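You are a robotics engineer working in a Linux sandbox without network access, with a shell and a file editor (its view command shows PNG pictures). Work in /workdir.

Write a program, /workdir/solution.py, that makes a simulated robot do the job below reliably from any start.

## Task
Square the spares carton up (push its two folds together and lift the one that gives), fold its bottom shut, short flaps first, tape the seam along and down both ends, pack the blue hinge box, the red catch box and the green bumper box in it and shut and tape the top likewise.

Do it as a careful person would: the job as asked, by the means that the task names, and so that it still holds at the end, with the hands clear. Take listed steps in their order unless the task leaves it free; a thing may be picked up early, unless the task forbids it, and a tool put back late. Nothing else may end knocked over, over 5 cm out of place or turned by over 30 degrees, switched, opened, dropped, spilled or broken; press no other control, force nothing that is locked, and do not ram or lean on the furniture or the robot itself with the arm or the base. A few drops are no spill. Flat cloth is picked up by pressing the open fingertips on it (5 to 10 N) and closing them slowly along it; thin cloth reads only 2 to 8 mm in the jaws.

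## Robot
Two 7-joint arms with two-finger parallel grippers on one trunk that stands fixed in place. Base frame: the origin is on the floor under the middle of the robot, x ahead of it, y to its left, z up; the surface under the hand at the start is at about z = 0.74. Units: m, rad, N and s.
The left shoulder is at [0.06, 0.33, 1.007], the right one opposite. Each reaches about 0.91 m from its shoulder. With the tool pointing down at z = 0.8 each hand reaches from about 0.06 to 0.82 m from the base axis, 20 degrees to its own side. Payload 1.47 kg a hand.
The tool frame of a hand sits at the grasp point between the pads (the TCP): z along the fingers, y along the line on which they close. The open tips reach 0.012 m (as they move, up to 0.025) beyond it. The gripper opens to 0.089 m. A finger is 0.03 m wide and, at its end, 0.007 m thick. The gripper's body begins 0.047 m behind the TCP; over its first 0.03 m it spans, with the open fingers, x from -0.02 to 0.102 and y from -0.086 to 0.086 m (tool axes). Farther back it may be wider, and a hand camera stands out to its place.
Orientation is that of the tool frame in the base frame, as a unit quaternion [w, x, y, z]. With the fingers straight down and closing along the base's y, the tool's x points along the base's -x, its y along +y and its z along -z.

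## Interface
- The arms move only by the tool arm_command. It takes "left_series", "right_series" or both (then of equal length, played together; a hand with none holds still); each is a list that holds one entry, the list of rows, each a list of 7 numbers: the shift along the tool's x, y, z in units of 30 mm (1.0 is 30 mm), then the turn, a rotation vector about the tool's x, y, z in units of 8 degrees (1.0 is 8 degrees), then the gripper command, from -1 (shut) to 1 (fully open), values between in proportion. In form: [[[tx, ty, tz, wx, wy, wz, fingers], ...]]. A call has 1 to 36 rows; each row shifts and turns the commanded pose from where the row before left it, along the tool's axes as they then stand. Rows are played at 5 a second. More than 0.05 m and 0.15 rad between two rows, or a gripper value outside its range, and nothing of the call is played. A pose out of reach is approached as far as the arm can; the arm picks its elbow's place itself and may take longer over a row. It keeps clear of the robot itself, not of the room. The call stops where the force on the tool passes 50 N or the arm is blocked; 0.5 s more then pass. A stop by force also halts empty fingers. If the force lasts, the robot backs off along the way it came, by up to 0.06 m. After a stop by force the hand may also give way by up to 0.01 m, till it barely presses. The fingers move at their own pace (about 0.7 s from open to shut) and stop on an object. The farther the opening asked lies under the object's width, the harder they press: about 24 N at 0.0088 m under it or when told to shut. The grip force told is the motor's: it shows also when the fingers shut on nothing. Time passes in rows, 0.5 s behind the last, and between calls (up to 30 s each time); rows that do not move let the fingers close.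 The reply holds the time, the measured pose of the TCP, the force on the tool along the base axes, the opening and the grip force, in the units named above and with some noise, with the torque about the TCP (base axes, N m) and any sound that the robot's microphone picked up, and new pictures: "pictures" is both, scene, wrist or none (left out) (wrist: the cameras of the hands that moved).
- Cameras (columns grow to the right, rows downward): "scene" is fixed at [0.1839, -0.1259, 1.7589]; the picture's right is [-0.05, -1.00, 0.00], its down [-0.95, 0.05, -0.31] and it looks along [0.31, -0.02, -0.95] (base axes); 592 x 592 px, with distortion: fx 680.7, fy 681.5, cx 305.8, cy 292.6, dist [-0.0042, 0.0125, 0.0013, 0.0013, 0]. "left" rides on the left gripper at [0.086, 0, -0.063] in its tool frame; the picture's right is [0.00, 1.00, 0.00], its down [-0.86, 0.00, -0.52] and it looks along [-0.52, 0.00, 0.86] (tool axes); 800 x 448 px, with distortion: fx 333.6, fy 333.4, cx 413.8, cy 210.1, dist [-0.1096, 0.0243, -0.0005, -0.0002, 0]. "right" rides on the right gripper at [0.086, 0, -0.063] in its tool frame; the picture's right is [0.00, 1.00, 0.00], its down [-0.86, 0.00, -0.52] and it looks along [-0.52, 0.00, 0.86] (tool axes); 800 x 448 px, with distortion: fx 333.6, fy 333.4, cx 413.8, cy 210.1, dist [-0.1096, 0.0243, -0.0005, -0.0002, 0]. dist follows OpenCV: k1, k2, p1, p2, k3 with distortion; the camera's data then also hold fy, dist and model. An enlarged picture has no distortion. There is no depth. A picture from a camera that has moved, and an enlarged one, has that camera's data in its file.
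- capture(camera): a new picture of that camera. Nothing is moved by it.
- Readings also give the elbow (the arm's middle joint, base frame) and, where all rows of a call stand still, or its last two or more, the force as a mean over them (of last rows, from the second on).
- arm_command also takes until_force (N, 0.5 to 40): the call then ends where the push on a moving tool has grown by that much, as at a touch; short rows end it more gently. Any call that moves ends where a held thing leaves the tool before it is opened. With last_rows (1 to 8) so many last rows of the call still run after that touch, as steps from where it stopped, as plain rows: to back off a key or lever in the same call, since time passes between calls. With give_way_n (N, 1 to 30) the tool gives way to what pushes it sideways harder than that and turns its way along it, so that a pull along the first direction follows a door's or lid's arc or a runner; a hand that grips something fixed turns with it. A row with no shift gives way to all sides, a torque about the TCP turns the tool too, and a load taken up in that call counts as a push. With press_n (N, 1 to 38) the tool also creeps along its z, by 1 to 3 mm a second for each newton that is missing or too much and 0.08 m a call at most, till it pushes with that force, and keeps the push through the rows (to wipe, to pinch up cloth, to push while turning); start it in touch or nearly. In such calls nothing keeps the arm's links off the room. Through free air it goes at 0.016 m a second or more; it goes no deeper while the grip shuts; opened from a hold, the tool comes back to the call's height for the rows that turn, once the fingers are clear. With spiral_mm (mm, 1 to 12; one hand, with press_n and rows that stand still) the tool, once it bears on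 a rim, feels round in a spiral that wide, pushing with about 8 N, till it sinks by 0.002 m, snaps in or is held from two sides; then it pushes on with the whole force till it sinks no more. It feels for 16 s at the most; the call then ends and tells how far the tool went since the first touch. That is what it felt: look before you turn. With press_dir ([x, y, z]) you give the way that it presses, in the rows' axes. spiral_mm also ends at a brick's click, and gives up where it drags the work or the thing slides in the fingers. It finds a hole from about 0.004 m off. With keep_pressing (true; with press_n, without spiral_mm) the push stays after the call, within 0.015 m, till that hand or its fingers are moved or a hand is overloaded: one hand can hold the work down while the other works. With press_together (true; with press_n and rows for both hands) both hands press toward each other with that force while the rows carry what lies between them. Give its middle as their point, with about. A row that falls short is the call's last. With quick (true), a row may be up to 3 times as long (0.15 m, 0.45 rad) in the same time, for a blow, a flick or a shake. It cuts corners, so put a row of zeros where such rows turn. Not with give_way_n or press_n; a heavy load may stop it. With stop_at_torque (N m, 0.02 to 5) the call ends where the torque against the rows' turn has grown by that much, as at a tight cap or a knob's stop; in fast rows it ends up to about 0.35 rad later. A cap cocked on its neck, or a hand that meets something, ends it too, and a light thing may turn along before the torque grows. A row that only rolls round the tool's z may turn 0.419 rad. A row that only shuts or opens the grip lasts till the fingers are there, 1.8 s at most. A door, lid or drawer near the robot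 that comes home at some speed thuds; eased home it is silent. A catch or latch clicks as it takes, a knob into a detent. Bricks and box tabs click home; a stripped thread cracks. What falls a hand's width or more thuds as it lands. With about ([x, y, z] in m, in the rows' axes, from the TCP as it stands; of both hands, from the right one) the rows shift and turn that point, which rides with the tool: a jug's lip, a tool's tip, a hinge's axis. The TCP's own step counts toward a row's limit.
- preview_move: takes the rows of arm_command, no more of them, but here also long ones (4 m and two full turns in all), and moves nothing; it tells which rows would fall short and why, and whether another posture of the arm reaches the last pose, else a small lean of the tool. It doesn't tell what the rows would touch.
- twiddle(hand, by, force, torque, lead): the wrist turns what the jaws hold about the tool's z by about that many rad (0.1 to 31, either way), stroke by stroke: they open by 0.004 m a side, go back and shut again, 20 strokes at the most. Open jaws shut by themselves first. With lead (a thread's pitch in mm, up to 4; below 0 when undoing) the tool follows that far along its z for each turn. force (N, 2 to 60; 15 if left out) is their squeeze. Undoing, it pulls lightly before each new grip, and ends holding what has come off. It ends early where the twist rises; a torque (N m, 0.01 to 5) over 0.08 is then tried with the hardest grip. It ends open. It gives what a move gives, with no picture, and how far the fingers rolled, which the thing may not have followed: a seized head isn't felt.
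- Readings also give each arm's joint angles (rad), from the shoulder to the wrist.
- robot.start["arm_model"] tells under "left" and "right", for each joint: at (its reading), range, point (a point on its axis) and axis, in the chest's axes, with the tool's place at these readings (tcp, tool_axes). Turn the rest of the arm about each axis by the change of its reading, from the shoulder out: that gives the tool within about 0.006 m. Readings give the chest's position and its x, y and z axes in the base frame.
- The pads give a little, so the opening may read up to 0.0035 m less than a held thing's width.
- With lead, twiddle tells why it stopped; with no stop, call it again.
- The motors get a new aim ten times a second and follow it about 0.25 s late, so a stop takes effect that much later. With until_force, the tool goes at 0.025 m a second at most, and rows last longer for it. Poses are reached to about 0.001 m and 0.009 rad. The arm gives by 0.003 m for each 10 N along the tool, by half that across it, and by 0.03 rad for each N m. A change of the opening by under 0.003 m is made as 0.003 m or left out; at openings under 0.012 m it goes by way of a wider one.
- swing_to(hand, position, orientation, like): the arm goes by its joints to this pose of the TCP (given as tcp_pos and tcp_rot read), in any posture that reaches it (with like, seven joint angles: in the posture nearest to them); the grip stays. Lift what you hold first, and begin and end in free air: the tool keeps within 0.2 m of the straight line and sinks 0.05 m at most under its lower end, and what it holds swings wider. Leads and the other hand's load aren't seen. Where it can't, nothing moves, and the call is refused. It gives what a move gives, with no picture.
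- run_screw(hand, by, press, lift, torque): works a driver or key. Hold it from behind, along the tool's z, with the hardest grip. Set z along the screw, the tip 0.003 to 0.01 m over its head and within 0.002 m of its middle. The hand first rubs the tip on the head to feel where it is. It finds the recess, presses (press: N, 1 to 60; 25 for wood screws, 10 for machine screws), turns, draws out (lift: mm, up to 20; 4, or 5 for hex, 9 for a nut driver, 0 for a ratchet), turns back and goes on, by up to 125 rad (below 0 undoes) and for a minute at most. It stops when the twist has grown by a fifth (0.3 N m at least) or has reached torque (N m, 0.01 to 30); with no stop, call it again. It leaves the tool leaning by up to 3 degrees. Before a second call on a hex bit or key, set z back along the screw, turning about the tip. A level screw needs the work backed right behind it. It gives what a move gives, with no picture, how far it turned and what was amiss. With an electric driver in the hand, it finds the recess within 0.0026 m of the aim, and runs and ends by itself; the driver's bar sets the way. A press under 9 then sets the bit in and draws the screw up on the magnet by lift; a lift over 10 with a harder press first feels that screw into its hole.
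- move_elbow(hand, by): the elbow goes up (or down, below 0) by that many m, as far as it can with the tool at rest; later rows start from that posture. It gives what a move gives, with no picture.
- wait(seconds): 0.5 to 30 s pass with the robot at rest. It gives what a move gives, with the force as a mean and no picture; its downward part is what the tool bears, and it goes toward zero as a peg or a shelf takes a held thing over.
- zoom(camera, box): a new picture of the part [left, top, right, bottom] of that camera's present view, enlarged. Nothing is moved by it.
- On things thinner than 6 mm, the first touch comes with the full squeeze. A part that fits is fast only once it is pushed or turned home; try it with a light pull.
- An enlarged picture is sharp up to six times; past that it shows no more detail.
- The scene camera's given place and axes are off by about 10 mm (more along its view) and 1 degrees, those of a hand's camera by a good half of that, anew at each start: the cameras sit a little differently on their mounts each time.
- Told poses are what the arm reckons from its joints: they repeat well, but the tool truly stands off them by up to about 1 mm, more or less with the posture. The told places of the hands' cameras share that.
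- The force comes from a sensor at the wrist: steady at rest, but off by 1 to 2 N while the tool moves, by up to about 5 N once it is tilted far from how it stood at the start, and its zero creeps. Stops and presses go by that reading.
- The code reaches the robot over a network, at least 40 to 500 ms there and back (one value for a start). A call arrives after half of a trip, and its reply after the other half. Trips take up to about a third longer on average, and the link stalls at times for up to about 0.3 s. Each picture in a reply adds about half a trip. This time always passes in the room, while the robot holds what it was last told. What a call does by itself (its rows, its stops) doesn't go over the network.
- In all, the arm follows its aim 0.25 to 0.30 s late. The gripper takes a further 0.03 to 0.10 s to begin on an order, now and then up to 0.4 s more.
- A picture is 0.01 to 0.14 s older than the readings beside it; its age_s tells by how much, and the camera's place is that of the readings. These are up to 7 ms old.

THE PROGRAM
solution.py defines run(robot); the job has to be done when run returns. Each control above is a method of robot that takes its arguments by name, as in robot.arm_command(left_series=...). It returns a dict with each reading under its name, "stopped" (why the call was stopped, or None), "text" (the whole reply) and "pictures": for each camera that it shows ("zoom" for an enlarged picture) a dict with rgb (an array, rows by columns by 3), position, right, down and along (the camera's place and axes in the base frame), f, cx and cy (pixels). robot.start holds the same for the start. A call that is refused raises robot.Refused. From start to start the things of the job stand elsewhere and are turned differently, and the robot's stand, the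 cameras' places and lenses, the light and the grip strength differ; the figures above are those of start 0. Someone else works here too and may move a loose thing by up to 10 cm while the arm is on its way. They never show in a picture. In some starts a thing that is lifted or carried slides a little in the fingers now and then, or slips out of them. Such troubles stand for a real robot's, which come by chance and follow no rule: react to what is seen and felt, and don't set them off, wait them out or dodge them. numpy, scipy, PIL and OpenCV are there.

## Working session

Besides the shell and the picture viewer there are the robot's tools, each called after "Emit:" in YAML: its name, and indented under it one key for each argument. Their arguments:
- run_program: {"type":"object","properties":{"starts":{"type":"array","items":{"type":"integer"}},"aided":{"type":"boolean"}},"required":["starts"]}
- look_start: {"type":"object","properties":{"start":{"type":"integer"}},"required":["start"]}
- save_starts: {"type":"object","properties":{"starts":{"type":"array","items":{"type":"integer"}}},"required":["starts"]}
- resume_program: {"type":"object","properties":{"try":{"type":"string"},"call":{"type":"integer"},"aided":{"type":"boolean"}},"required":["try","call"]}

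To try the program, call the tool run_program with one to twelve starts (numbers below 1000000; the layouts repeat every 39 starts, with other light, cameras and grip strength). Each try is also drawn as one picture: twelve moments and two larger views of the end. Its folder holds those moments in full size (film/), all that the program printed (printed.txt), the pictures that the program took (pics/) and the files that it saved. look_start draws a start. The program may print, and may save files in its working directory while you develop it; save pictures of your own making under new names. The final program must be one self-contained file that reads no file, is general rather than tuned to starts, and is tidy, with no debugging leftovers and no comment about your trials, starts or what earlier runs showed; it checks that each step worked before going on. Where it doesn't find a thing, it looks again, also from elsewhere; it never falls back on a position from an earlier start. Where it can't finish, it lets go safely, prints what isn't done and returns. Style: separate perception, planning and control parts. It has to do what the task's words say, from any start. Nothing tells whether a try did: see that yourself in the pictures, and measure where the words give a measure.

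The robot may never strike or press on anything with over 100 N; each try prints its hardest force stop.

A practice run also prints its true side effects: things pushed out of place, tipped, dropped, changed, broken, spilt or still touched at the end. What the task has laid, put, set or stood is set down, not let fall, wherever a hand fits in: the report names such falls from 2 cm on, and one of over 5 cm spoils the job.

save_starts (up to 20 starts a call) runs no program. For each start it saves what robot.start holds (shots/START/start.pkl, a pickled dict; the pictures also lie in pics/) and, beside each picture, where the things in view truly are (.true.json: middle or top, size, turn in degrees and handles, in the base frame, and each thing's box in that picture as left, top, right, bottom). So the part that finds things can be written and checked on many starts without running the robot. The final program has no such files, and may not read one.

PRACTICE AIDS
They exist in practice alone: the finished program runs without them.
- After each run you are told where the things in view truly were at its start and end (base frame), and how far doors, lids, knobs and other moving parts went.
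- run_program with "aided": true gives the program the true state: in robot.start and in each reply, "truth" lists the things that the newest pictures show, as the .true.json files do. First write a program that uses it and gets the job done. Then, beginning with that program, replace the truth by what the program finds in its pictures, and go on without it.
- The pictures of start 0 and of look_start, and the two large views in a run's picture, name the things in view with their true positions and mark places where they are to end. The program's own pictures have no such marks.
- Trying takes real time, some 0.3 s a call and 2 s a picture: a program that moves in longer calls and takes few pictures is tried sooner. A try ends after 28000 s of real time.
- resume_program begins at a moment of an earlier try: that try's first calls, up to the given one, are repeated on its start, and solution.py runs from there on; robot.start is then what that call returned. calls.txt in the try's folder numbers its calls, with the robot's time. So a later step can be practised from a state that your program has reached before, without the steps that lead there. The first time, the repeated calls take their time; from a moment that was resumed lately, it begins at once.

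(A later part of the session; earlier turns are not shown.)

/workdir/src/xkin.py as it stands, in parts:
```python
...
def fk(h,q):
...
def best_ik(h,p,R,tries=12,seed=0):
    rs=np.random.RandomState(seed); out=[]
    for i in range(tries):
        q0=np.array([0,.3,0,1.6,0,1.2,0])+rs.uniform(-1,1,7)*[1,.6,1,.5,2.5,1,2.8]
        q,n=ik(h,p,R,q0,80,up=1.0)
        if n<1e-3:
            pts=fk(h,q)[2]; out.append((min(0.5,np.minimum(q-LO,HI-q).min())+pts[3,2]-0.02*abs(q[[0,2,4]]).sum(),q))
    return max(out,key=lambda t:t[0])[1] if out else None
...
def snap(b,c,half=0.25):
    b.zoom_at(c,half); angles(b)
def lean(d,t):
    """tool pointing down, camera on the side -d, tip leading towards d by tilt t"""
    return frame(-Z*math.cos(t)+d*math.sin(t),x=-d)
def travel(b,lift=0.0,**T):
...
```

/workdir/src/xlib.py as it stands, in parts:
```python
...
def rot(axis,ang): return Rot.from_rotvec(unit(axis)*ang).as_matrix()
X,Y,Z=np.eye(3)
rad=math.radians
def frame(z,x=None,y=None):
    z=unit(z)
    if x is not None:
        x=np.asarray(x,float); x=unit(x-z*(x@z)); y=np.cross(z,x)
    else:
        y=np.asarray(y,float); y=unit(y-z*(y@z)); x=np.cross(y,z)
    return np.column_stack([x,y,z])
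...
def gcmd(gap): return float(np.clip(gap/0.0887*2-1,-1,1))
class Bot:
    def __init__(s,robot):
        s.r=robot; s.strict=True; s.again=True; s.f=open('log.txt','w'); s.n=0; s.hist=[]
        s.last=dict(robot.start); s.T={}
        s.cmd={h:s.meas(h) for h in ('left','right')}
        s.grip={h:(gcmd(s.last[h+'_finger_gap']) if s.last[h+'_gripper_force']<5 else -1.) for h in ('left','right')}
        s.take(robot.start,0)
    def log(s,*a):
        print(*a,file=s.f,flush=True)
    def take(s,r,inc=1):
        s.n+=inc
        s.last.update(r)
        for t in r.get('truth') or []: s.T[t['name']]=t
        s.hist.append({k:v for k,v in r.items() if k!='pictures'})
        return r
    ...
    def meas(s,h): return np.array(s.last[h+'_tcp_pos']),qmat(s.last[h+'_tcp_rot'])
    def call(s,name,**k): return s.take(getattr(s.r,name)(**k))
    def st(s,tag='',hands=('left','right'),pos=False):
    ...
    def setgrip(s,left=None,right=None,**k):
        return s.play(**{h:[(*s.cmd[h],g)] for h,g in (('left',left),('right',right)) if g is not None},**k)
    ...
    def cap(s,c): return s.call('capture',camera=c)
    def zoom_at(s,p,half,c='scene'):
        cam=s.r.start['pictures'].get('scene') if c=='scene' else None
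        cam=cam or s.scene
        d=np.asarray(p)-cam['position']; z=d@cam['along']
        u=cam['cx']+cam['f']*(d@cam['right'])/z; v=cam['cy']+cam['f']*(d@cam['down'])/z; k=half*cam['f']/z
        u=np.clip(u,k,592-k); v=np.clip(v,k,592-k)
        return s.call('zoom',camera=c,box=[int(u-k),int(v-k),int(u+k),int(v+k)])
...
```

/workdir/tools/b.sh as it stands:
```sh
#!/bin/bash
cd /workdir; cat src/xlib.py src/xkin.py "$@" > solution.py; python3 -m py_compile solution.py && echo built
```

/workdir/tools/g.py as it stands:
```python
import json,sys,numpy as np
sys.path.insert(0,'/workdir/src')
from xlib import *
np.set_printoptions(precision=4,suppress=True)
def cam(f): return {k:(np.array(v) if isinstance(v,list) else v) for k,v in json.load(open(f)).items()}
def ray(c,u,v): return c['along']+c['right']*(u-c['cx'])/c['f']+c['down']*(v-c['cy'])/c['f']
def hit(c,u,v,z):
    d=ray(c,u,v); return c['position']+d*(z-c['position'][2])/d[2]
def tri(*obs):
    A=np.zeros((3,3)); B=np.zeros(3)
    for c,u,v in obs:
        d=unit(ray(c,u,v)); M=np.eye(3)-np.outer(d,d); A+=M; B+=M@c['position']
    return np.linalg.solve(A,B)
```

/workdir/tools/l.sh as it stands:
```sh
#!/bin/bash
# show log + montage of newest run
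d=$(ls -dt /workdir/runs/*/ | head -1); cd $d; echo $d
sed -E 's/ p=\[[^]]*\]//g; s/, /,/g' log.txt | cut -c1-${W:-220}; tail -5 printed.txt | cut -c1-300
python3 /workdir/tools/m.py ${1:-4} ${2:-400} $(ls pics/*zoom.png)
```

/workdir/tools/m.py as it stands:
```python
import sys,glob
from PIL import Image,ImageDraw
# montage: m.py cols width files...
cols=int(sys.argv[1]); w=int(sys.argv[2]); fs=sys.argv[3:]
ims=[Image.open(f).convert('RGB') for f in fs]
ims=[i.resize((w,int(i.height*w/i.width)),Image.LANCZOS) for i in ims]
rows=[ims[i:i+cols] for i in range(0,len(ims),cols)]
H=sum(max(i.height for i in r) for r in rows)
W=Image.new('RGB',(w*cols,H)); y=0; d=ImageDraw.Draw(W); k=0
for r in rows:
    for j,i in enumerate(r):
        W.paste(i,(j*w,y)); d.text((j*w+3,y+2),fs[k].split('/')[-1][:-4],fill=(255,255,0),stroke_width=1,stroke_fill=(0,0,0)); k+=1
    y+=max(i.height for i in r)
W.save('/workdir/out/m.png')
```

Emit:
run_program:
  starts: [1]
  aided: true

```text
start 1: the program ran to its end; ended at 52 s after 36 calls; force stops 0; side effects: none; picture: runs/009_start1/film.png
truly, at the start (base frame, m): spares carton middle [0.59, -0.112, 0.742], turned -78.0 degrees; blue hinge box middle [0.642, 0.242, 0.758], turned -125.0 degrees; spares carton inside top [0.546, -0.121, 0.813], turned -78.0 degrees; red catch box middle [0.759, 0.272, 0.759], turned 149.0 degrees; green bumper box middle [0.694, 0.061, 0.754], turned 129.0 degrees; spares carton back bottom flap middle [0.534, -0.267, 0.751], turned to 0.0 degrees (shut 90.0, open 0.0); spares carton front bottom flap middle [0.505, -0.13, 0.742], turned to 0.0 degrees (shut 90.0, open 0.0); spares carton left bottom flap middle [0.503, -0.099, 0.748], turned to 0.0 degrees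 (shut 90.0, open 0.0); spares carton back wall middle [0.618, -0.249, 0.751], turned to 178.0 degrees (shut 90.0, open 0.0); spares carton left wall middle [0.584, -0.083, 0.748], turned to 2.0 degrees (shut 90.0, open 0.0); spares carton left top flap middle [0.664, -0.066, 0.748], turned to 0.0 degrees (shut 90.0, open 0.0); spares carton back top flap middle [0.703, -0.231, 0.751], turned to 0.0 degrees (shut 90.0, open 0.0); spares carton front top flap middle [0.674, -0.094, 0.742], turned to 0.0 degrees (shut 90.0, open 0.0)
truly, at the end (base frame, m): spares carton middle [0.588, -0.112, 0.742], turned -78.0 degrees; blue hinge box middle [0.642, 0.242, 0.758], turned -125.0 degrees; spares carton inside top [0.544, -0.122, 0.813], turned -78.0 degrees; red catch box middle [0.759, 0.272, 0.759], turned 149.0 degrees; green bumper box middle [0.694, 0.061, 0.754], turned 129.0 degrees; spares carton left wall middle [0.581, -0.083, 0.748], turned to 2.0 degrees (shut 90.0, open 0.0); spares carton right wall middle [0.624, -0.279, 0.744], turned to 2.0 degrees (shut 90.0, open 0.0); spares carton left top flap middle [0.662, -0.065, 0.748], turned to 0.0 degrees (shut 90.0, open 0.0); spares carton right top flap middle [0.705, -0.261, 0.744], turned to -0.0 degrees (shut 90.0, open 0.0); spares carton back wall middle [0.618, -0.249, 0.751], turned to 178.0 degrees (shut 90.0, open 0.0); spares carton left bottom flap middle [0.501, -0.101, 0.748], turned to 0.0 degrees (shut 90.0, open 0.0); spares carton right bottom flap middle [0.544, -0.296, 0.744], turned to -0.0 degrees (shut 90.0, open 0.0); spares carton front top flap middle [0.672, -0.094, 0.742], turned to 0.0 degrees (shut 90.0, open 0.0); spares carton back top flap middle [0.702, -0.231, 0.751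], turned to 0.0 degrees (shut 90.0, open 0.0); spares carton back bottom flap middle [0.533, -0.268, 0.751], turned to 0.0 degrees (shut 90.0, open 0.0); spares carton front bottom flap middle [0.503, -0.131, 0.742], turned to 0.1 degrees (shut 90.0, open 0.0)
truly, parts that move: spares carton back bottom flap turns from 90 (shut) to 0 (open) degrees: 0 at the start, 0 to 0 on the way, 0 at the end; spares carton front bottom flap turns from 90 (shut) to 0 (open) degrees: 0 at the start, 0 to 0.1 on the way, 0.1 at the end; spares carton left bottom flap turns from 90 (shut) to 0 (open) degrees: 0 at the start, 0 to 0 on the way, 0 at the end; spares carton back wall turns from 90 (shut) to 0 (open) degrees: 178 at the start, 176.4 to 178 on the way, 178 at the end; spares carton left wall turns from 90 (shut) to 0 (open) degrees: 2 at the start, 2 to 3.7 on the way, 2 at the end; spares carton left top flap turns from 90 (shut) to 0 (open) degrees: 0 at the start, 0 to 0 on the way, 0 at the end; spares carton back top flap turns from 90 (shut) to 0 (open) degrees: 0 at the start, 0 to 0 on the way, 0 at the end; spares carton front top flap turns from 90 (shut) to 0 (open) degrees: 0 at the start, 0 to 0 on the way, 0 at the end
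```

```bash
/workdir/tools/l.sh 4 300 | sed 's/np.float64//g'
```

```text
/workdir/runs/009_start1/
-- 0.004 0.0075
[6] (0.002,((4.2),3.6),((7.0),7.7)) |l e-2,0,0 F -3.3,-0.5,1.5 |r e2,-0,-0 F 3.1,-0.0,-0.6
[7] (0.006,((3.9),3.3),((7.6),7.4)) |l e-5,1,0 F -8.2,-1.0,3.3 |r e6,-1,0 F 7.6,0.0,-0.2
[8] (0.01,((3.6),3.3),((8.3),6.9)) |l e-8,2,-0 F -12.8,-2.0,5.1 |r e10,-2,1 F 12.7,0.5,-0.4
[9] (0.014,((3.5),2.9),((9.1),6.5)) |l e-12,3,-0 F -18.1,-3.3,7.4 |r e14,-2,2 F 17.0,0.7,-0.4
[10] (0.018,((3.5),2.7),((9.9),6.2)) |l e-15,3,-0 F -23.4,-4.1,9.5 |r e19,-3,3 F 22.0,0.9,-0.4
[11] (0.022,((3.3),2.4),((11.0),5.7)) |l e-18,5,-0 F -28.1,-3.6,11.0 g51.6 |r e23,-3,4 F 27.5,0.9,-0.3
        C[0.592,-0.114,0.743] y-79.0 t1 lew=2 baw=178 letf=0 lebf=0 frtf=-0 batf=0 babf=0 frbf=0
   !! stopped in row 4 (left hand): the held thing left the tool
-- 0.004 0.006
[17] (0.002,((4.1),3.9),((6.5),7.8)) |l F -2.8,-0.2,1.1 |r e2,-0,1 F 2.8,-0.2,-0.6
[18] (0.006,((4.0),3.6),((6.6),7.3)) |l e-5,1,0 F -7.7,-0.5,2.8 |r e6,-1,1 F 7.5,-0.3,-0.4
[19] (0.01,((3.7),3.2),((6.7),6.9)) |l e-8,2,-0 F -13.5,-1.9,5.1 |r e10,-2,1 F 12.5,-0.1,-0.3
[20] (0.014,((3.8),2.9),((8.2),6.5)) |l e-11,3,0 F -17.9,-1.5,6.6 |r e15,-3,3 F 17.2,0.1,-0.4
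[21] (0.018,((3.5),2.6),((8.9),6.1)) |l e-15,4,-0 F -23.1,-3.0,8.3 |r e19,-3,4 F 21.6,0.1,-0.4
[22] (0.022,((3.2),2.4),((9.5),5.8)) |l e-18,5,-0 F -28.4,-4.1,10.6 |r e24,-4,4 F 26.4,0.7,-0.1
        C[0.591,-0.114,0.743] y-79.0 t1 lew=2 letf=0 baw=178 lebf=0 frtf=0 batf=0 babf=0 frbf=0
   !! stopped in row 4 (left hand): the held thing left the tool
-- 0.005 0.009
[28] (0.002,((5.9),3.9),((8.9),7.8)) |l F -3.0,0.2,0.7 |r e2,-0,-0 F 2.6,-0.9,-0.3
[29] (0.006,((5.6),3.6),((9.8),7.4)) |l e-5,1,1 F -8.0,-1.0,4.0 |r e6,-1,1 F 7.0,-0.5,-0.6
[30] (0.01,((5.5),3.3),((10.3),6.9)) |l e-8,2,1 F -12.7,-0.9,4.8 |r e11,-2,2 F 12.6,-0.5,-0.5
[31] (0.014,((5.3),2.9),((11.1),6.5)) |l e-11,3,1 F -17.5,-1.7,6.8 |r e15,-3,3 F 17.5,-0.3,-0.3
[32] (0.018,((4.9),2.5),((12.2),6.2)) |l e-15,4,0 F -23.7,-3.0,9.1 |r e19,-3,4 F 22.2,0.1,-0.1
[33] (0.022,((4.9),2.3),((13.1),5.9)) |l e-18,5,0 F -28.9,-4.1,10.7 g51.6 |r e23,-3,5 F 26.7,0.1,0.4
        C[0.59,-0.115,0.742] y-79.0 t0 lew=4 letf=0 baw=176 lebf=0 frtf=0 batf=0 babf=0 frbf=0
   !! stopped in row 4 (left hand): the held thing left the tool
```

```bash
cd /workdir; python3 - <<'E'
s=open('/workdir/src/xlib.py').read()
s=s.replace("        cam=s.r.start['pictures'].get('scene') if c=='scene' else None\n        cam=cam or s.scene\n","        cam=s.scene\n")
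s=s.replace("        s.take(robot.start,0)","""        s.take(robot.start,0)
        s.scene=robot.start['pictures'].get('scene') or s.cap('scene')['pictures']['scene']""")
open('/workdir/src/xlib.py','w').write(s)
E
sed -n 30,36p runs/009_start1/calls.txt
cat > exp/c1.py <<'E'
ex=rot(Z,rad(-78))@X; ey=np.cross(Z,ex); o=np.array([0.59,-0.112,0.74])
g=gcmd(0.05); tip=0.0232
def pose(d,x,z,t=0):   # the fingers' tip edge on side d stands at x,z
    R=lean(d,rad(t)); return (o+ex*x+Z*z-R@np.array([-0.015,0,tip]),R,g)
def tipxz(b,h):
    p,R=b.meas(h); q=p+R@np.array([-0.015,0,tip])-o; return "%.1f,%.1f"%(q@ex*1000,q[2]*1000)
L=lambda x,z,t=0:pose(ex,x,z,t); Rr=lambda x,z,t=0:pose(-ex,x,z,t)
E
cat > exp/e3.py <<'E'
def go(b):
    b.B=np.c_[ex,ey,Z]
    b.cmd['left']=L(-0.1+.022,.005,4)[:2]; b.cmd['right']=Rr(0.24-.022,.009,8)[:2]; b.grip={'left':g,'right':g}
    for a,d in ((4,.022),(7,.020),(10,.016),(15,.010),(25,.005),(40,.002),(60,0),(75,0),(90,0)):
        a=rad(a)
        b.go(left=L(-0.1+d,.005,4),right=Rr(0.1+0.14*math.cos(a)-d,0.004+0.136*math.sin(a)-0.0048*a/1.57,8),v=0.03,hold=3); b.st((round(math.degrees(a)),tipxz(b,'left'),tipxz(b,'right')))
        if a>rad(5): snap(b,o+ex*.07+Z*.05)
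    b.go(right=Rr(0.26,0.13),left=L(-0.1,0.005,4),v=0.05,hold=2); b.st()
    snap(b,o+ex*.07+Z*.05)
    b.call('wait',seconds=10)
    snap(b,o+ex*.07+Z*.05)
E
tools/b.sh exp/c1.py exp/e3.py
```

```text
30 45.6 s arm_command
31 47.1 s arm_command
32 48.5 s arm_command
33 50.0 s arm_command
34 50.1 s zoom
35 51.5 s arm_command
36 52.4 s arm_command
built
```

Emit:
resume_program:
  try: "009_start1"
  call: 33
  aided: true

```text
start 1: the program ran to its end; ended at 87 s after 23 calls; force stops 0; side effects: none; picture: runs/010_start1/film.png
truly, at the start (base frame, m): spares carton middle [0.59, -0.112, 0.742], turned -78.0 degrees; blue hinge box middle [0.642, 0.242, 0.758], turned -125.0 degrees; spares carton inside top [0.546, -0.121, 0.813], turned -78.0 degrees; red catch box middle [0.759, 0.272, 0.759], turned 149.0 degrees; green bumper box middle [0.694, 0.061, 0.754], turned 129.0 degrees; spares carton back bottom flap middle [0.534, -0.267, 0.751], turned to 0.0 degrees (shut 90.0, open 0.0); spares carton front bottom flap middle [0.505, -0.13, 0.742], turned to 0.0 degrees (shut 90.0, open 0.0); spares carton left bottom flap middle [0.503, -0.099, 0.748], turned to 0.0 degrees (shut 90.0, open 0.0); spares carton back wall middle [0.618, -0.249, 0.751], turned to 178.0 degrees (shut 90.0, open 0.0); spares carton left wall middle [0.584, -0.083, 0.748], turned to 2.0 degrees (shut 90.0, open 0.0); spares carton left top flap middle [0.664, -0.066, 0.748], turned to 0.0 degrees (shut 90.0, open 0.0); spares carton back top flap middle [0.703, -0.231, 0.751], turned to 0.0 degrees (shut 90.0, open 0.0); spares carton front top flap middle [0.674, -0.094, 0.742], turned to 0.0 degrees (shut 90.0, open 0.0)
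truly, at the end (base frame, m): spares carton middle [0.589, -0.116, 0.742], turned -78.0 degrees; blue hinge box middle [0.642, 0.242, 0.758], turned -125.0 degrees; spares carton inside top [0.546, -0.125, 0.813], turned -78.0 degrees; red catch box middle [0.759, 0.272, 0.759], turned 149.0 degrees; green bumper box middle [0.694, 0.061, 0.754], turned 129.0 degrees; spares carton left wall middle [0.581, -0.075, 0.783], turned to 32.8 degrees (shut 90.0, open 0.0); spares carton left top flap middle [0.661, -0.058, 0.783], turned to 0.0 degrees (shut 90.0, open 0.0); spares carton left bottom flap middle [0.5, -0.092, 0.783], turned to 0.0 degrees (shut 90.0, open 0.0); spares carton front top flap middle [0.674, -0.098, 0.742], turned to 0.1 degrees (shut 90.0, open 0.0); spares carton front bottom flap middle [0.505, -0.134, 0.742], turned to 0.1 degrees (shut 90.0, open 0.0); spares carton right wall middle [0.622, -0.272, 0.78], turned to 32.8 degrees (shut 90.0, open 0.0); spares carton back wall middle [0.614, -0.231, 0.821], turned to 147.2 degrees (shut 90.0, open 0.0); spares carton right top flap middle [0.703, -0.255, 0.78], turned to -0.0 degrees (shut 90.0, open 0.0); spares carton right bottom flap middle [0.542, -0.289, 0.78], turned to -0.0 degrees (shut 90.0, open 0.0); spares carton back top flap middle [0.698, -0.213, 0.821], turned to 0.0 degrees (shut 90.0, open 0.0); spares carton back bottom flap middle [0.529, -0.249, 0.821], turned to 0.0 degrees (shut 90.0, open 0.0)
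truly, parts that move: spares carton back bottom flap turns from 90 (shut) to 0 (open) degrees: 0 at the start, 0 to 0 on the way, 0 at the end; spares carton front bottom flap turns from 90 (shut) to 0 (open) degrees: 0 at the start, 0 to 0.1 on the way, 0.1 at the end; spares carton left bottom flap turns from 90 (shut) to 0 (open) degrees: 0 at the start, 0 to 0 on the way, 0 at the end; spares carton back wall turns from 90 (shut) to 0 (open) degrees: 178 at the start, 98.3 to 178 on the way, 147.2 at the end; spares carton left wall turns from 90 (shut) to 0 (open) degrees: 2 at the start, 2 to 81.7 on the way, 32.8 at the end; spares carton left top flap turns from 90 (shut) to 0 (open) degrees: 0 at the start, 0 to 0 on the way, 0 at the end; spares carton back top flap turns from 90 (shut) to 0 (open) degrees: 0 at the start, 0 to 0 on the way, 0 at the end; spares carton front top flap turns from 90 (shut) to 0 (open) degrees: 0 at the start, 0 to 0.1 on the way, 0.1 at the end
```

```bash
/workdir/tools/l.sh 5 300
```

```text
/workdir/runs/010_start1/
[2] (4,'-96.5,4.6','242.0,17.2') |l e-18,5,0 F -28.5,-3.7,10.5 g51.6 |r e24,-3,5 F 27.0,-0.2,0.8
[3] (7,'-96.5,4.8','241.2,24.3') |l e-16,6,0 F -25.9,-2.6,9.3 |r e21,-3,5 F 24.3,-0.3,1.9
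        C[0.591,-0.115,0.742] y-79.0 t0 lew=8 letf=0 baw=172 lebf=0 frtf=0 batf=0 babf=0 frbf=0
[5] (10,'-96.8,4.8','240.1,30.6') |l e-12,5,0 F -19.8,-0.6,8.0 |r e18,-2,4 F 20.1,0.1,1.8
        C[0.591,-0.115,0.742] y-79.0 t0 lew=11 letf=0 baw=169 lebf=0 frtf=0 batf=0 babf=0 frbf=0
[7] (15,'-97.8,5.1','237.1,41.0') |l e-7,4,0 F -11.9,1.5,3.7 |r e11,-1,3 F 12.4,-0.2,1.3
        C[0.591,-0.114,0.742] y-78.0 t0 lew=15 letf=0 baw=165 lebf=0 frtf=0 batf=0 babf=0 frbf=0
   !! stopped in row 3 (left hand): the held thing left the tool
[10] (25,'-100.1,4.7','227.5,62.3') |l e-5,3,-0 F -9.1,0.6,2.8 |r e5,-0,2 F 9.2,0.1,1.8
        C[0.59,-0.112,0.742] y-78.0 t0 lew=25 letf=0 lebf=0 baw=155 ritf=-0 ribf=-0 frtf=0 batf=0 babf=0 frbf=0
[12] (40,'-101.1,4.7','209.3,91.5') |l e-3,2,-0 F -6.8,0.7,1.4 |r e4,-0,2 F 6.6,0.2,2.3
        C[0.59,-0.112,0.742] y-78.0 t0 lew=39 letf=0 lebf=0 baw=141 ritf=-0 ribf=-0 frtf=0 batf=0 babf=0 frbf=0
[14] (60,'-102.4,4.0','172.9,122.8') |l e-2,2,-1 F -4.8,1.2,-0.6 |r e3,1,4 F 5.5,-0.4,4.5
        C[0.589,-0.112,0.742] y-78.0 t0 lew=58 riw=58 letf=0 lebf=0 baw=122 ritf=-0 ribf=-0 batf=0 babf=0 frtf=0 frbf=0
[16] (75,'-103.3,3.7','140.6,137.0') |l e-3,1,-1 F -6.0,0.3,-0.9 |r e4,1,6 F 7.2,-1.1,7.7
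        C[0.589,-0.112,0.742] y-78.0 t0 lew=73 letf=0 lebf=0 baw=107 ritf=-0 ribf=-0 batf=0 babf=0 frtf=0 frbf=0
[18] (90,'-112.4,4.5','119.0,141.6') |l e-14,6,-1 F -24.6,-1.5,3.0 |r e19,1,7 F 23.4,-1.6,7.3
        C[0.592,-0.11,0.742] y-79.0 t0 lew=82 letf=0 lebf=0 baw=98 ritf=-0 ribf=-0 batf=0 babf=0 frtf=0 frbf=0
[20]  |l F -0.2,0.5,0.0 |r e-2,0,-1 F -0.3,0.2,0.1
        C[0.589,-0.116,0.742] y-78.0 t0 lew=33 letf=0 lebf=0 frtf=0 frbf=0 riw=33 baw=147 ritf=-0 ribf=-0 batf=0 babf=0
        C[0.589,-0.116,0.742] y-78.0 t0 lew=33 letf=0 lebf=0 frtf=0 frbf=0 riw=33 baw=147 ritf=-0 ribf=-0 batf=0 babf=0
```

```bash
cd /workdir
cat > exp/e3.py <<'E'
def go(b):
    b.B=np.c_[ex,ey,Z]; b.grip={'left':g,'right':g}
    # lean the left hand well back
    b.go(left=L(-0.103,0.0,0)[:1]+(None,),v=.05)
    def LL(t): 
        R=lean(ex,rad(t)); return (o+ex*-0.102+Z*.001-R@np.array([0.015,0,tip])-ex*.03*math.cos(rad(t)),R,g)
    b.go(left=[LL(t) for t in (10,20,30,45,60)],v=.05,hold=2); b.st(); snap(b,o+ex*.07+Z*.05)
    def C(a,s=0.12):
        a=rad(a); return Rr(0.1+s*math.cos(a)+.0035*math.sin(a),0.0035+s*math.sin(a)-0.0035*math.cos(a),max(8,math.degrees(a)-80))
    for amax in (100,120,140):
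        b.go(right=[C(a) for a in range(70,amax+1,10)],v=.06,hold=2); b.st(amax); snap(b,o+ex*.07+Z*.05)
        b.go(right=[C(a) for a in range(amax,39,-10)],v=.06,hold=2); b.st(); snap(b,o+ex*.07+Z*.05)
E
tools/b.sh exp/c1.py exp/e3.py; grep -n . runs/010_start1/calls.txt | sed -n '33,50p' | tr '\n' ';'
```

```text
built
33:33 50.0 s arm_command;34:34 50.1 s capture;35:35 51.6 s arm_command;36:36 53.3 s arm_command;37:37 53.4 s zoom;38:38 55.1 s arm_command;39:39 55.3 s zoom;40:40 57.0 s arm_command;41:41 57.1 s zoom;42:42 58.7 s arm_command;43:43 60.3 s arm_command;44:44 60.4 s zoom;45:45 63.0 s arm_command;46:46 63.1 s zoom;47:47 66.0 s arm_command;48:48 66.1 s zoom;49:49 68.8 s arm_command;50:50 68.9 s zoom;
```

Emit:
resume_program:
  try: "010_start1"
  call: 47
  aided: true

```text
start 1: the program ran to its end; ended at 100 s after 18 calls; force stops 0; side effects: spares carton left is still touched; picture: runs/011_start1/film.png
truly, at the start (base frame, m): spares carton middle [0.59, -0.112, 0.742], turned -78.0 degrees; blue hinge box middle [0.642, 0.242, 0.758], turned -125.0 degrees; spares carton inside top [0.546, -0.121, 0.813], turned -78.0 degrees; red catch box middle [0.759, 0.272, 0.759], turned 149.0 degrees; green bumper box middle [0.694, 0.061, 0.754], turned 129.0 degrees; spares carton back bottom flap middle [0.534, -0.267, 0.751], turned to 0.0 degrees (shut 90.0, open 0.0); spares carton front bottom flap middle [0.505, -0.13, 0.742], turned to 0.0 degrees (shut 90.0, open 0.0); spares carton left bottom flap middle [0.503, -0.099, 0.748], turned to 0.0 degrees (shut 90.0, open 0.0); spares carton back wall middle [0.618, -0.249, 0.751], turned to 178.0 degrees (shut 90.0, open 0.0); spares carton left wall middle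 [0.584, -0.083, 0.748], turned to 2.0 degrees (shut 90.0, open 0.0); spares carton left top flap middle [0.664, -0.066, 0.748], turned to 0.0 degrees (shut 90.0, open 0.0); spares carton back top flap middle [0.703, -0.231, 0.751], turned to 0.0 degrees (shut 90.0, open 0.0); spares carton front top flap middle [0.674, -0.094, 0.742], turned to 0.0 degrees (shut 90.0, open 0.0)
truly, at the end (base frame, m): spares carton middle [0.592, -0.109, 0.759], turned -78.0 degrees; blue hinge box middle [0.642, 0.242, 0.758], turned -125.0 degrees; red catch box middle [0.759, 0.272, 0.759], turned 149.0 degrees; green bumper box middle [0.694, 0.061, 0.754], turned 129.0 degrees; spares carton left wall middle [0.576, -0.034, 0.845], turned to 81.1 degrees (shut 90.0, open 0.0); spares carton right wall middle [0.617, -0.23, 0.809], turned to 81.1 degrees (shut 90.0, open 0.0); spares carton left bottom flap middle [0.495, -0.05, 0.845], turned to 0.0 degrees (shut 90.0, open 0.0); spares carton left top flap middle [0.657, -0.017, 0.845], turned to 0.0 degrees (shut 90.0, open 0.0); spares carton right bottom flap middle [0.536, -0.246, 0.809], turned to -0.0 degrees (shut 90.0, open 0.0); spares carton right top flap middle [0.697, -0.213, 0.809], turned to -0.0 degrees (shut 90.0, open 0.0); spares carton front bottom flap middle [0.507, -0.127, 0.759], turned to 0.1 degrees (shut 90.0, open 0.0); spares carton front top flap middle [0.676, -0.092, 0.759], turned to 0.3 degrees (shut 90.0, open 0.0); spares carton back wall middle [0.601, -0.154, 0.895], turned to 98.9 degrees (shut 90.0, open 0.0); spares carton back bottom flap middle [0.517, -0.172, 0.895], turned to 0.0 degrees (shut 90.0, open 0.0); spares carton back top flap middle [0.686, -0.137, 0.895], turned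 to 0.0 degrees (shut 90.0, open 0.0); red tape gun middle [0.744, -0.538, 0.769], turned -11.0 degrees
truly, parts that move: spares carton back bottom flap turns from 90 (shut) to 0 (open) degrees: 0 at the start, 0 to 0 on the way, 0 at the end; spares carton front bottom flap turns from 90 (shut) to 0 (open) degrees: 0 at the start, 0 to 0.1 on the way, 0.1 at the end; spares carton left bottom flap turns from 90 (shut) to 0 (open) degrees: 0 at the start, 0 to 0 on the way, 0 at the end; spares carton back wall turns from 90 (shut) to 0 (open) degrees: 178 at the start, 45 to 178 on the way, 98.9 at the end; spares carton left wall turns from 90 (shut) to 0 (open) degrees: 2 at the start, 2 to 135 on the way, 81.1 at the end; spares carton left top flap turns from 90 (shut) to 0 (open) degrees: 0 at the start, 0 to 0 on the way, 0 at the end; spares carton back top flap turns from 90 (shut) to 0 (open) degrees: 0 at the start, 0 to 0 on the way, 0 at the end; spares carton front top flap turns from 90 (shut) to 0 (open) degrees: 0 at the start, 0 to 0.3 on the way, 0.3 at the end
```

```bash
/workdir/tools/l.sh 4 400
```

```text
/workdir/runs/011_start1/
[3]  |l e-0,1,15 F -13.5,-5.6,27.7 |r e-2,-1,-2 F 3.3,0.0,1.6
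        C[0.589,-0.108,0.76] y-78.0 t10 lew=68 riw=68 baw=112 letf=0 lebf=0 ritf=-0 ribf=-0 batf=0 babf=0 frtf=0 frbf=0
[5] 100 |l e-0,1,15 F -12.6,-4.5,26.4 |r e-5,3,19 F -1.6,-8.2,34.2 g55.6
        C[0.59,-0.108,0.76] y-78.0 t11 lew=108 riw=108 letf=0 lebf=0 ritf=-0 ribf=-0 baw=72 batf=0 babf=0 frtf=0 frbf=0
[7]  |l e-1,2,16 F -14.9,-6.0,29.8 |r e11,-0,7 F 16.7,0.2,11.8 g52.8
        C[0.591,-0.106,0.761] y-78.0 t11 lew=48 riw=48 baw=132 lebf=0 letf=0 ribf=-0 ritf=-0 babf=0 batf=0 frbf=0 frtf=0
   !! stopped in row 16 (left hand): the held thing left the tool
[10] 120 |l e-0,2,15 F -1.8,0.5,-0.6 |r F 1.8,-1.4,-0.3
        C[0.59,-0.109,0.762] y-78.0 t10 riw=129 lew=129 ribf=-0 ritf=-0 lebf=0 letf=0 baw=51 frbf=0 frtf=0 babf=0 batf=0
[12]  |l e-0,2,15 F -0.6,0.4,0.1 |r F -0.0,-0.5,-0.2
        C[0.591,-0.109,0.759] y-78.0 t10 riw=70 lew=70 ribf=-0 letf=0 lebf=0 ritf=-0 baw=110 frtf=0 frbf=0 babf=0 batf=0
[14] 140 |l e-5,5,15 F -8.3,1.4,1.1 |r e17,4,19 F 20.6,-7.9,31.0 g57.2
        C[0.593,-0.103,0.761] y-78.0 t11 riw=135 lew=135 ribf=-0 ritf=-0 lebf=0 letf=0 baw=45 frbf=0 frtf=0 babf=0 batf=0
   !! stopped in row 7 (right hand): the held thing left the tool
[17]  |l e-0,2,15 F -1.0,0.4,0.1 |r F 0.1,-0.5,-0.2
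        C[0.592,-0.109,0.759] y-78.0 t10 lew=81 riw=81 lebf=0 letf=0 ribf=-0 ritf=-0 frbf=0 frtf=0 baw=99 babf=0 batf=0
```

View /workdir/out/m.png

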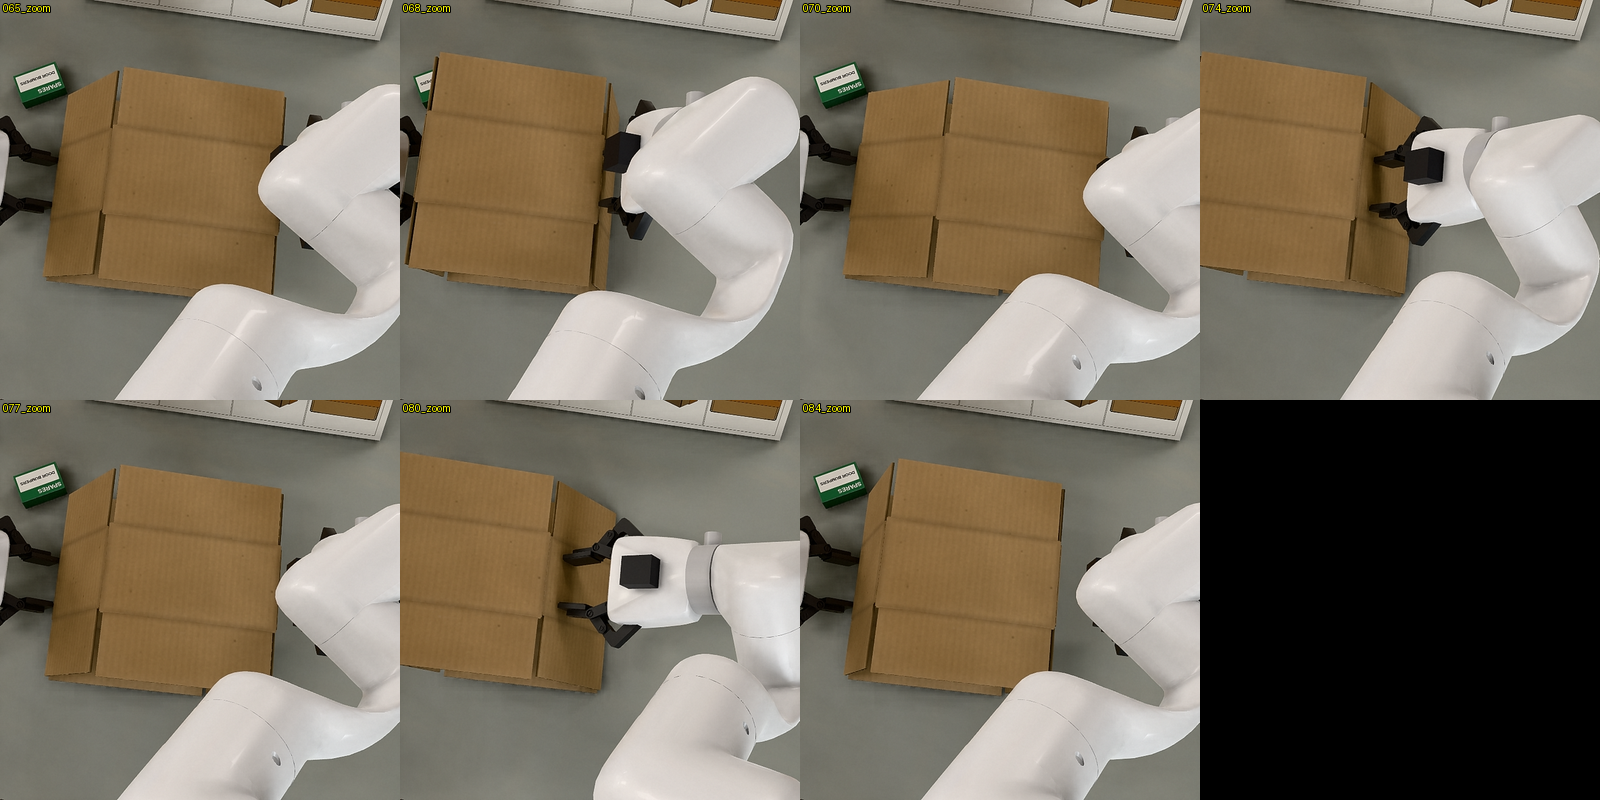

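```bash
cd /workdir
cat > exp/gun.py <<'E'
ROLLER=np.array([0.1415,-0.0505,0]); GRIP=np.array([-0.05,-0.017,0.002])
def gun_axes(d,phi):
    u=-Z*math.cos(phi)-d*math.sin(phi); v=-d*math.cos(phi)+Z*math.sin(phi); return np.c_[u,v,np.cross(u,v)]
def gun_tool(roller,G,sx=1):
    return roller+G@(GRIP-ROLLER),frame(-G[:,2],x=sx*G[:,0])
E
cat > tools/t1.py <<'E'
exec(open('/workdir/src/xlib.py').read()+open('/workdir/src/xkin.py').read()+open('/workdir/exp/gun.py').read())
np.set_printoptions(precision=2,suppress=True,linewidth=200)
for sx in (1,-1):
  for yaw in (180,135):
    d=rot(Z,rad(yaw))@X; c=np.array([0.52,-0.05,0.9])
    G=rot(Z,rad(12)); p,R=gun_tool(np.array([0.519,-0.529,0.769])+G@ROLLER,G,sx)
    q=best_ik('right',p,R); print(sx,yaw,'pick',q)
    for s,phi,dz in ((-.115,0,-.05),(0,30,.01),(.115,70,-.05)):
        p,R=gun_tool(c+d*s+Z*dz,gun_axes(d,rad(phi)),sx); q=best_ik('right',p,R)
        print('   ',p,q,None if q is None else fk('right',q)[2][[3,5]].ravel())
E
python3 tools/t1.py
```

```text
1 180 pick [-0.51  0.34  0.01  2.24 -0.01  0.56 -0.71]
    [ 0.67 -0.05  1.04] [0.02 0.65 0.05 1.51 1.58 1.5  0.98] [ 0.28 -0.32  1.21  0.61 -0.3   1.08]
    [ 0.45 -0.05  1.09] [-0.01 -0.09  0.1   2.37  1.64  1.51  0.34] [ 0.08 -0.33  1.3   0.4  -0.3   1.14]
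    [ 0.24 -0.05  0.95] [ 0.22 -0.38 -0.01  3.1   1.76  1.48 -0.81] [ 0.   -0.34  1.3   0.21 -0.3   1.02]
1 135 pick [-0.51  0.34  0.01  2.24 -0.01  0.56 -0.71]
    [ 0.62 -0.16  1.04] [ 0.1   0.05 -0.02  2.32  2.27  1.01  0.57] [ 0.13 -0.32  1.3   0.42 -0.3   1.11]
    [ 0.47 -0.    1.09] [ 2.55 -0.14 -1.97  2.66 -0.22 -1.13  2.58] [ 0.14 -0.32  1.29  0.29 -0.18  1.02]
    [0.32 0.15 0.95] [ 0.55  0.14  0.7   2.57 -2.65  1.2  -1.52] [ 0.11 -0.26  1.29  0.16 -0.04  1.02]
-1 180 pick [-0.42  0.34 -0.08  2.24  0.05  0.56  2.4 ]
    [ 0.67 -0.05  1.04] [ 0.02  0.65  0.06  1.51  1.58  1.5  -2.16] [ 0.28 -0.32  1.21  0.61 -0.3   1.08]
    [ 0.45 -0.05  1.09] [ 2.52 -0.57 -2.33  2.04 -1.75 -1.2   0.17] [ 0.24 -0.41  1.23  0.5  -0.3   1.03]
    [ 0.24 -0.05  0.95] [-0.41  0.66  0.46  2.94 -1.49 -1.3  -1.64] [ 0.27 -0.39  1.21  0.21 -0.3   0.88]
-1 135 pick [-0.42  0.34 -0.08  2.24  0.05  0.56  2.4 ]
    [ 0.62 -0.16  1.04] [ 0.12  0.05 -0.04  2.32  2.27  1.01 -2.58] [ 0.13 -0.32  1.3   0.42 -0.3   1.11]
    [ 0.47 -0.    1.09] [ 1.57  0.13 -1.07  2.64 -0.3  -1.18 -0.29] [ 0.11 -0.27  1.29  0.31 -0.19  1.02]
    [0.32 0.15 0.95] [ 0.82  0.12  0.43  2.57 -2.64  1.18  1.66] [ 0.1  -0.25  1.29  0.16 -0.04  1.02]
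```

```bash
cd /workdir; cat > exp/e4.py <<'E'
def go(b):
    b.B=np.eye(3)
    G=rot(Z,rad(12)); p,R=gun_tool(np.array([0.519,-0.529,0.769])+G@ROLLER,G,1)
    travel(b,right=(p+Z*.15,R,gcmd(.06)),left=([0.48,-0.075,0.85],lean(-Y,rad(15)),gcmd(.05)))
    b.go(right=(p,R),hold=1,v=.1); b.st('at')
    b.setgrip(right=-1); b.go(right=(None,None),hold=2,pictures='wrist'); b.st('grip')
    b.go(right=(p+Z*.15,R),v=.08,hold=3,pictures='wrist'); b.st('lift'); b.log(b.last['right_moment'],b.last['right_gripper_force'])
    d=-X; phi=rad(25); T=lambda x,z,phi=phi:gun_tool(np.array([x,-0.27,0.752+0.012+z]),gun_axes(d,phi))
    travel(b,right=T(0.56,0.08),lift=.05); b.go(right=T(0.56,0.015),hold=3,pictures='wrist'); b.st('over'); b.log(b.last['right_moment'])
    b.go(left=([0.48,-0.075,0.765],None),v=.05,hold=2); b.st('press')
    c=[0.5,-0.27,0.8]; snap(b,c,.16); b.cap('left')
    for z in (0.004,0,-0.004,-0.008):
        b.go(right=T(0.56,z),v=.03,hold=3); b.st(z)
    for x in (0.55,0.54,0.52,0.49,0.46):
        b.go(right=T(x,z),v=.03,hold=3); b.st(x)
    snap(b,c,.16); b.cap('left')
    for z in (0.0,0.01,0.03):
        b.go(right=T(x,z),v=.03,hold=3); b.st(z)
    snap(b,c,.16); b.cap('left')
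E
tools/b.sh exp/gun.py exp/e4.py
```

```text
built
```

Emit:
run_program:
  starts: [9]
  aided: true

```text
start 9: the program ran to its end; ended at 54 s after 27 calls; force stops 0; side effects: spares carton left is still touched; spares carton left bottom is still touched; spares tape gun is still touched; picture: runs/012_start9/film.png
truly, at the start (base frame, m): spares carton middle [0.493, -0.142, 0.742], turned -103.0 degrees; blue hinge box middle [0.655, -0.009, 0.758], turned 171.0 degrees; spares carton inside top [0.449, -0.133, 0.813], turned -103.0 degrees; red catch box middle [0.554, 0.225, 0.759], turned 161.0 degrees; green bumper box middle [0.719, -0.149, 0.754], turned -158.0 degrees; spares carton back top flap middle [0.546, -0.298, 0.751], turned to 0.0 degrees (shut 90.0, open 0.0); spares carton back wall middle [0.462, -0.279, 0.751], turned to 178.0 degrees (shut 90.0, open 0.0); spares carton back bottom flap middle [0.378, -0.26, 0.751], turned to 0.0 degrees (shut 90.0, open 0.0); red tape gun middle [0.519, -0.529, 0.769], turned 12.0 degrees; spares carton front top flap middle [0.577, -0.161, 0.742], turned to 0.0 degrees (shut 90.0, open 0.0); spares carton left top flap middle [0.58, -0.131, 0.748], turned to 0.0 degrees (shut 90.0, open 0.0); spares carton left wall middle [0.5, -0.113, 0.748], turned to 2.0 degrees (shut 90.0, open 0.0); spares carton front bottom flap middle [0.409, -0.123, 0.742], turned to 0.0 degrees (shut 90.0, open 0.0); spares carton left bottom flap middle [0.419, -0.095, 0.748], turned to 0.0 degrees (shut 90.0, open 0.0)
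truly, at the end (base frame, m): spares carton middle [0.494, -0.144, 0.742], turned -103.0 degrees; blue hinge box middle [0.655, -0.009, 0.758], turned 171.0 degrees; spares carton inside top [0.451, -0.134, 0.813], turned -103.0 degrees; red catch box middle [0.554, 0.225, 0.759], turned 161.0 degrees; green bumper box middle [0.719, -0.149, 0.754], turned -158.0 degrees; spares carton left wall middle [0.501, -0.114, 0.748], turned to 2.0 degrees (shut 90.0, open 0.0); spares carton left bottom flap middle [0.42, -0.096, 0.748], turned to 0.2 degrees (shut 90.0, open 0.0); red tape gun middle [0.45, -0.245, 0.937], turned 59.0 degrees; spares carton front bottom flap middle [0.41, -0.125, 0.742], turned to 0.1 degrees (shut 90.0, open 0.0); spares carton left top flap middle [0.581, -0.133, 0.748], turned to 0.0 degrees (shut 90.0, open 0.0); spares carton front top flap middle [0.578, -0.163, 0.742], turned to -0.0 degrees (shut 90.0, open 0.0); spares carton back wall middle [0.463, -0.28, 0.751], turned to 178.0 degrees (shut 90.0, open 0.0); spares carton back bottom flap middle [0.379, -0.261, 0.75], turned to 0.0 degrees (shut 90.0, open 0.0); spares carton back top flap middle [0.547, -0.299, 0.751], turned to 0.0 degrees (shut 90.0, open 0.0); leaflet middle [0.906, -0.177, 0.873], turned -90.0 degrees
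truly, parts that move: spares carton back top flap turns from 90 (shut) to 0 (open) degrees: 0 at the start, 0 to 0 on the way, 0 at the end; spares carton back wall turns from 90 (shut) to 0 (open) degrees: 178 at the start, 178 to 178 on the way, 178 at the end; spares carton back bottom flap turns from 90 (shut) to 0 (open) degrees: 0 at the start, 0 to 0 on the way, 0 at the end; spares carton front top flap turns from 90 (shut) to 0 (open) degrees: 0 at the start, 0 to 0 on the way, -0 at the end; spares carton left top flap turns from 90 (shut) to 0 (open) degrees: 0 at the start, 0 to 0 on the way, 0 at the end; spares carton left wall turns from 90 (shut) to 0 (open) degrees: 2 at the start, 2 to 2 on the way, 2 at the end; spares carton front bottom flap turns from 90 (shut) to 0 (open) degrees: 0 at the start, 0 to 0.1 on the way, 0.1 at the end; spares carton left bottom flap turns from 90 (shut) to 0 (open) degrees: 0 at the start, 0 to 0.2 on the way, 0.2 at the end
```

```bash
/workdir/tools/l.sh 4 400 | grep -v 'lew='; cd $(ls -dt /workdir/runs/*/ | head -1); python3 ../../tools/m.py 3 530 $(ls pics/*right.png | tail -3) pics/*zoom.png $(ls pics/*left.png | tail -3)
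```

```text
/workdir/runs/012_start9/
[3] at |l F 0.6,0.5,-1.2 |r F 0.2,-0.1,0.0
[5] grip |l F 0.7,0.5,-1.5 |r F -0.5,1.0,1.5 g21.8
[6] lift |l F 0.7,0.7,-1.2 |r F -0.1,0.1,-4.3 g21.8
[-0.16,0.27,-0.01] 27.8
[8] over |l F 0.6,0.7,-1.0 |r e1,0,-2 F -0.1,0.1,-3.9 g21.8
[-0.14,0.21,0.11]
[9] press |l e1,-0,9 F -3.2,4.6,14.0 g51.1 |r F -0.2,0.2,-4.0 g21.8
[12] 0.004 |l e1,-0,9 F -2.7,4.2,13.9 g51.1 |r F 0.0,0.0,-4.0 g21.8
[13] 0 |l e1,-0,9 F -2.7,4.1,13.7 g51.1 |r F 0.1,0.0,-4.1 g21.8
[14] -0.004 |l e1,-1,9 F -2.5,3.8,13.6 g51.1 |r F -0.1,0.1,-3.9 g21.8
[15] -0.008 |l e1,-1,9 F -2.4,3.7,13.5 g51.1 |r F -0.1,0.1,-4.1 g21.8
[16] 0.55 |l e1,-1,8 F -2.3,3.5,13.4 g51.1 |r F -0.1,0.1,-4.2 g21.8
[17] 0.54 |l e1,-1,8 F -2.2,3.4,13.3 g51.1 |r F -0.2,0.0,-4.1 g21.8
[18] 0.52 |l e1,-1,8 F -2.1,3.3,13.3 g51.1 |r e0,0,-2 F 0.0,0.2,-3.9 g21.8
[19] 0.49 |l e2,-1,8 F -1.9,3.2,13.1 g51.1 |r F 0.0,0.1,-4.0 g21.8
[20] 0.46 |l e2,-1,8 F -2.0,3.2,13.1 g51.1 |r F 0.1,-0.3,-4.3 g21.8
[23] 0.0 |l e2,-1,8 F -1.8,3.0,13.1 g51.1 |r e1,0,-2 F -0.1,0.0,-4.2 g21.8
[24] 0.01 |l e2,-1,8 F -1.6,2.8,12.9 g51.1 |r F 0.2,-0.1,-4.2 g21.8
[25] 0.03 |l e2,-1,8 F -1.6,2.8,12.8 g51.1 |r e1,0,-2 F 0.0,0.0,-4.0 g21.8
```

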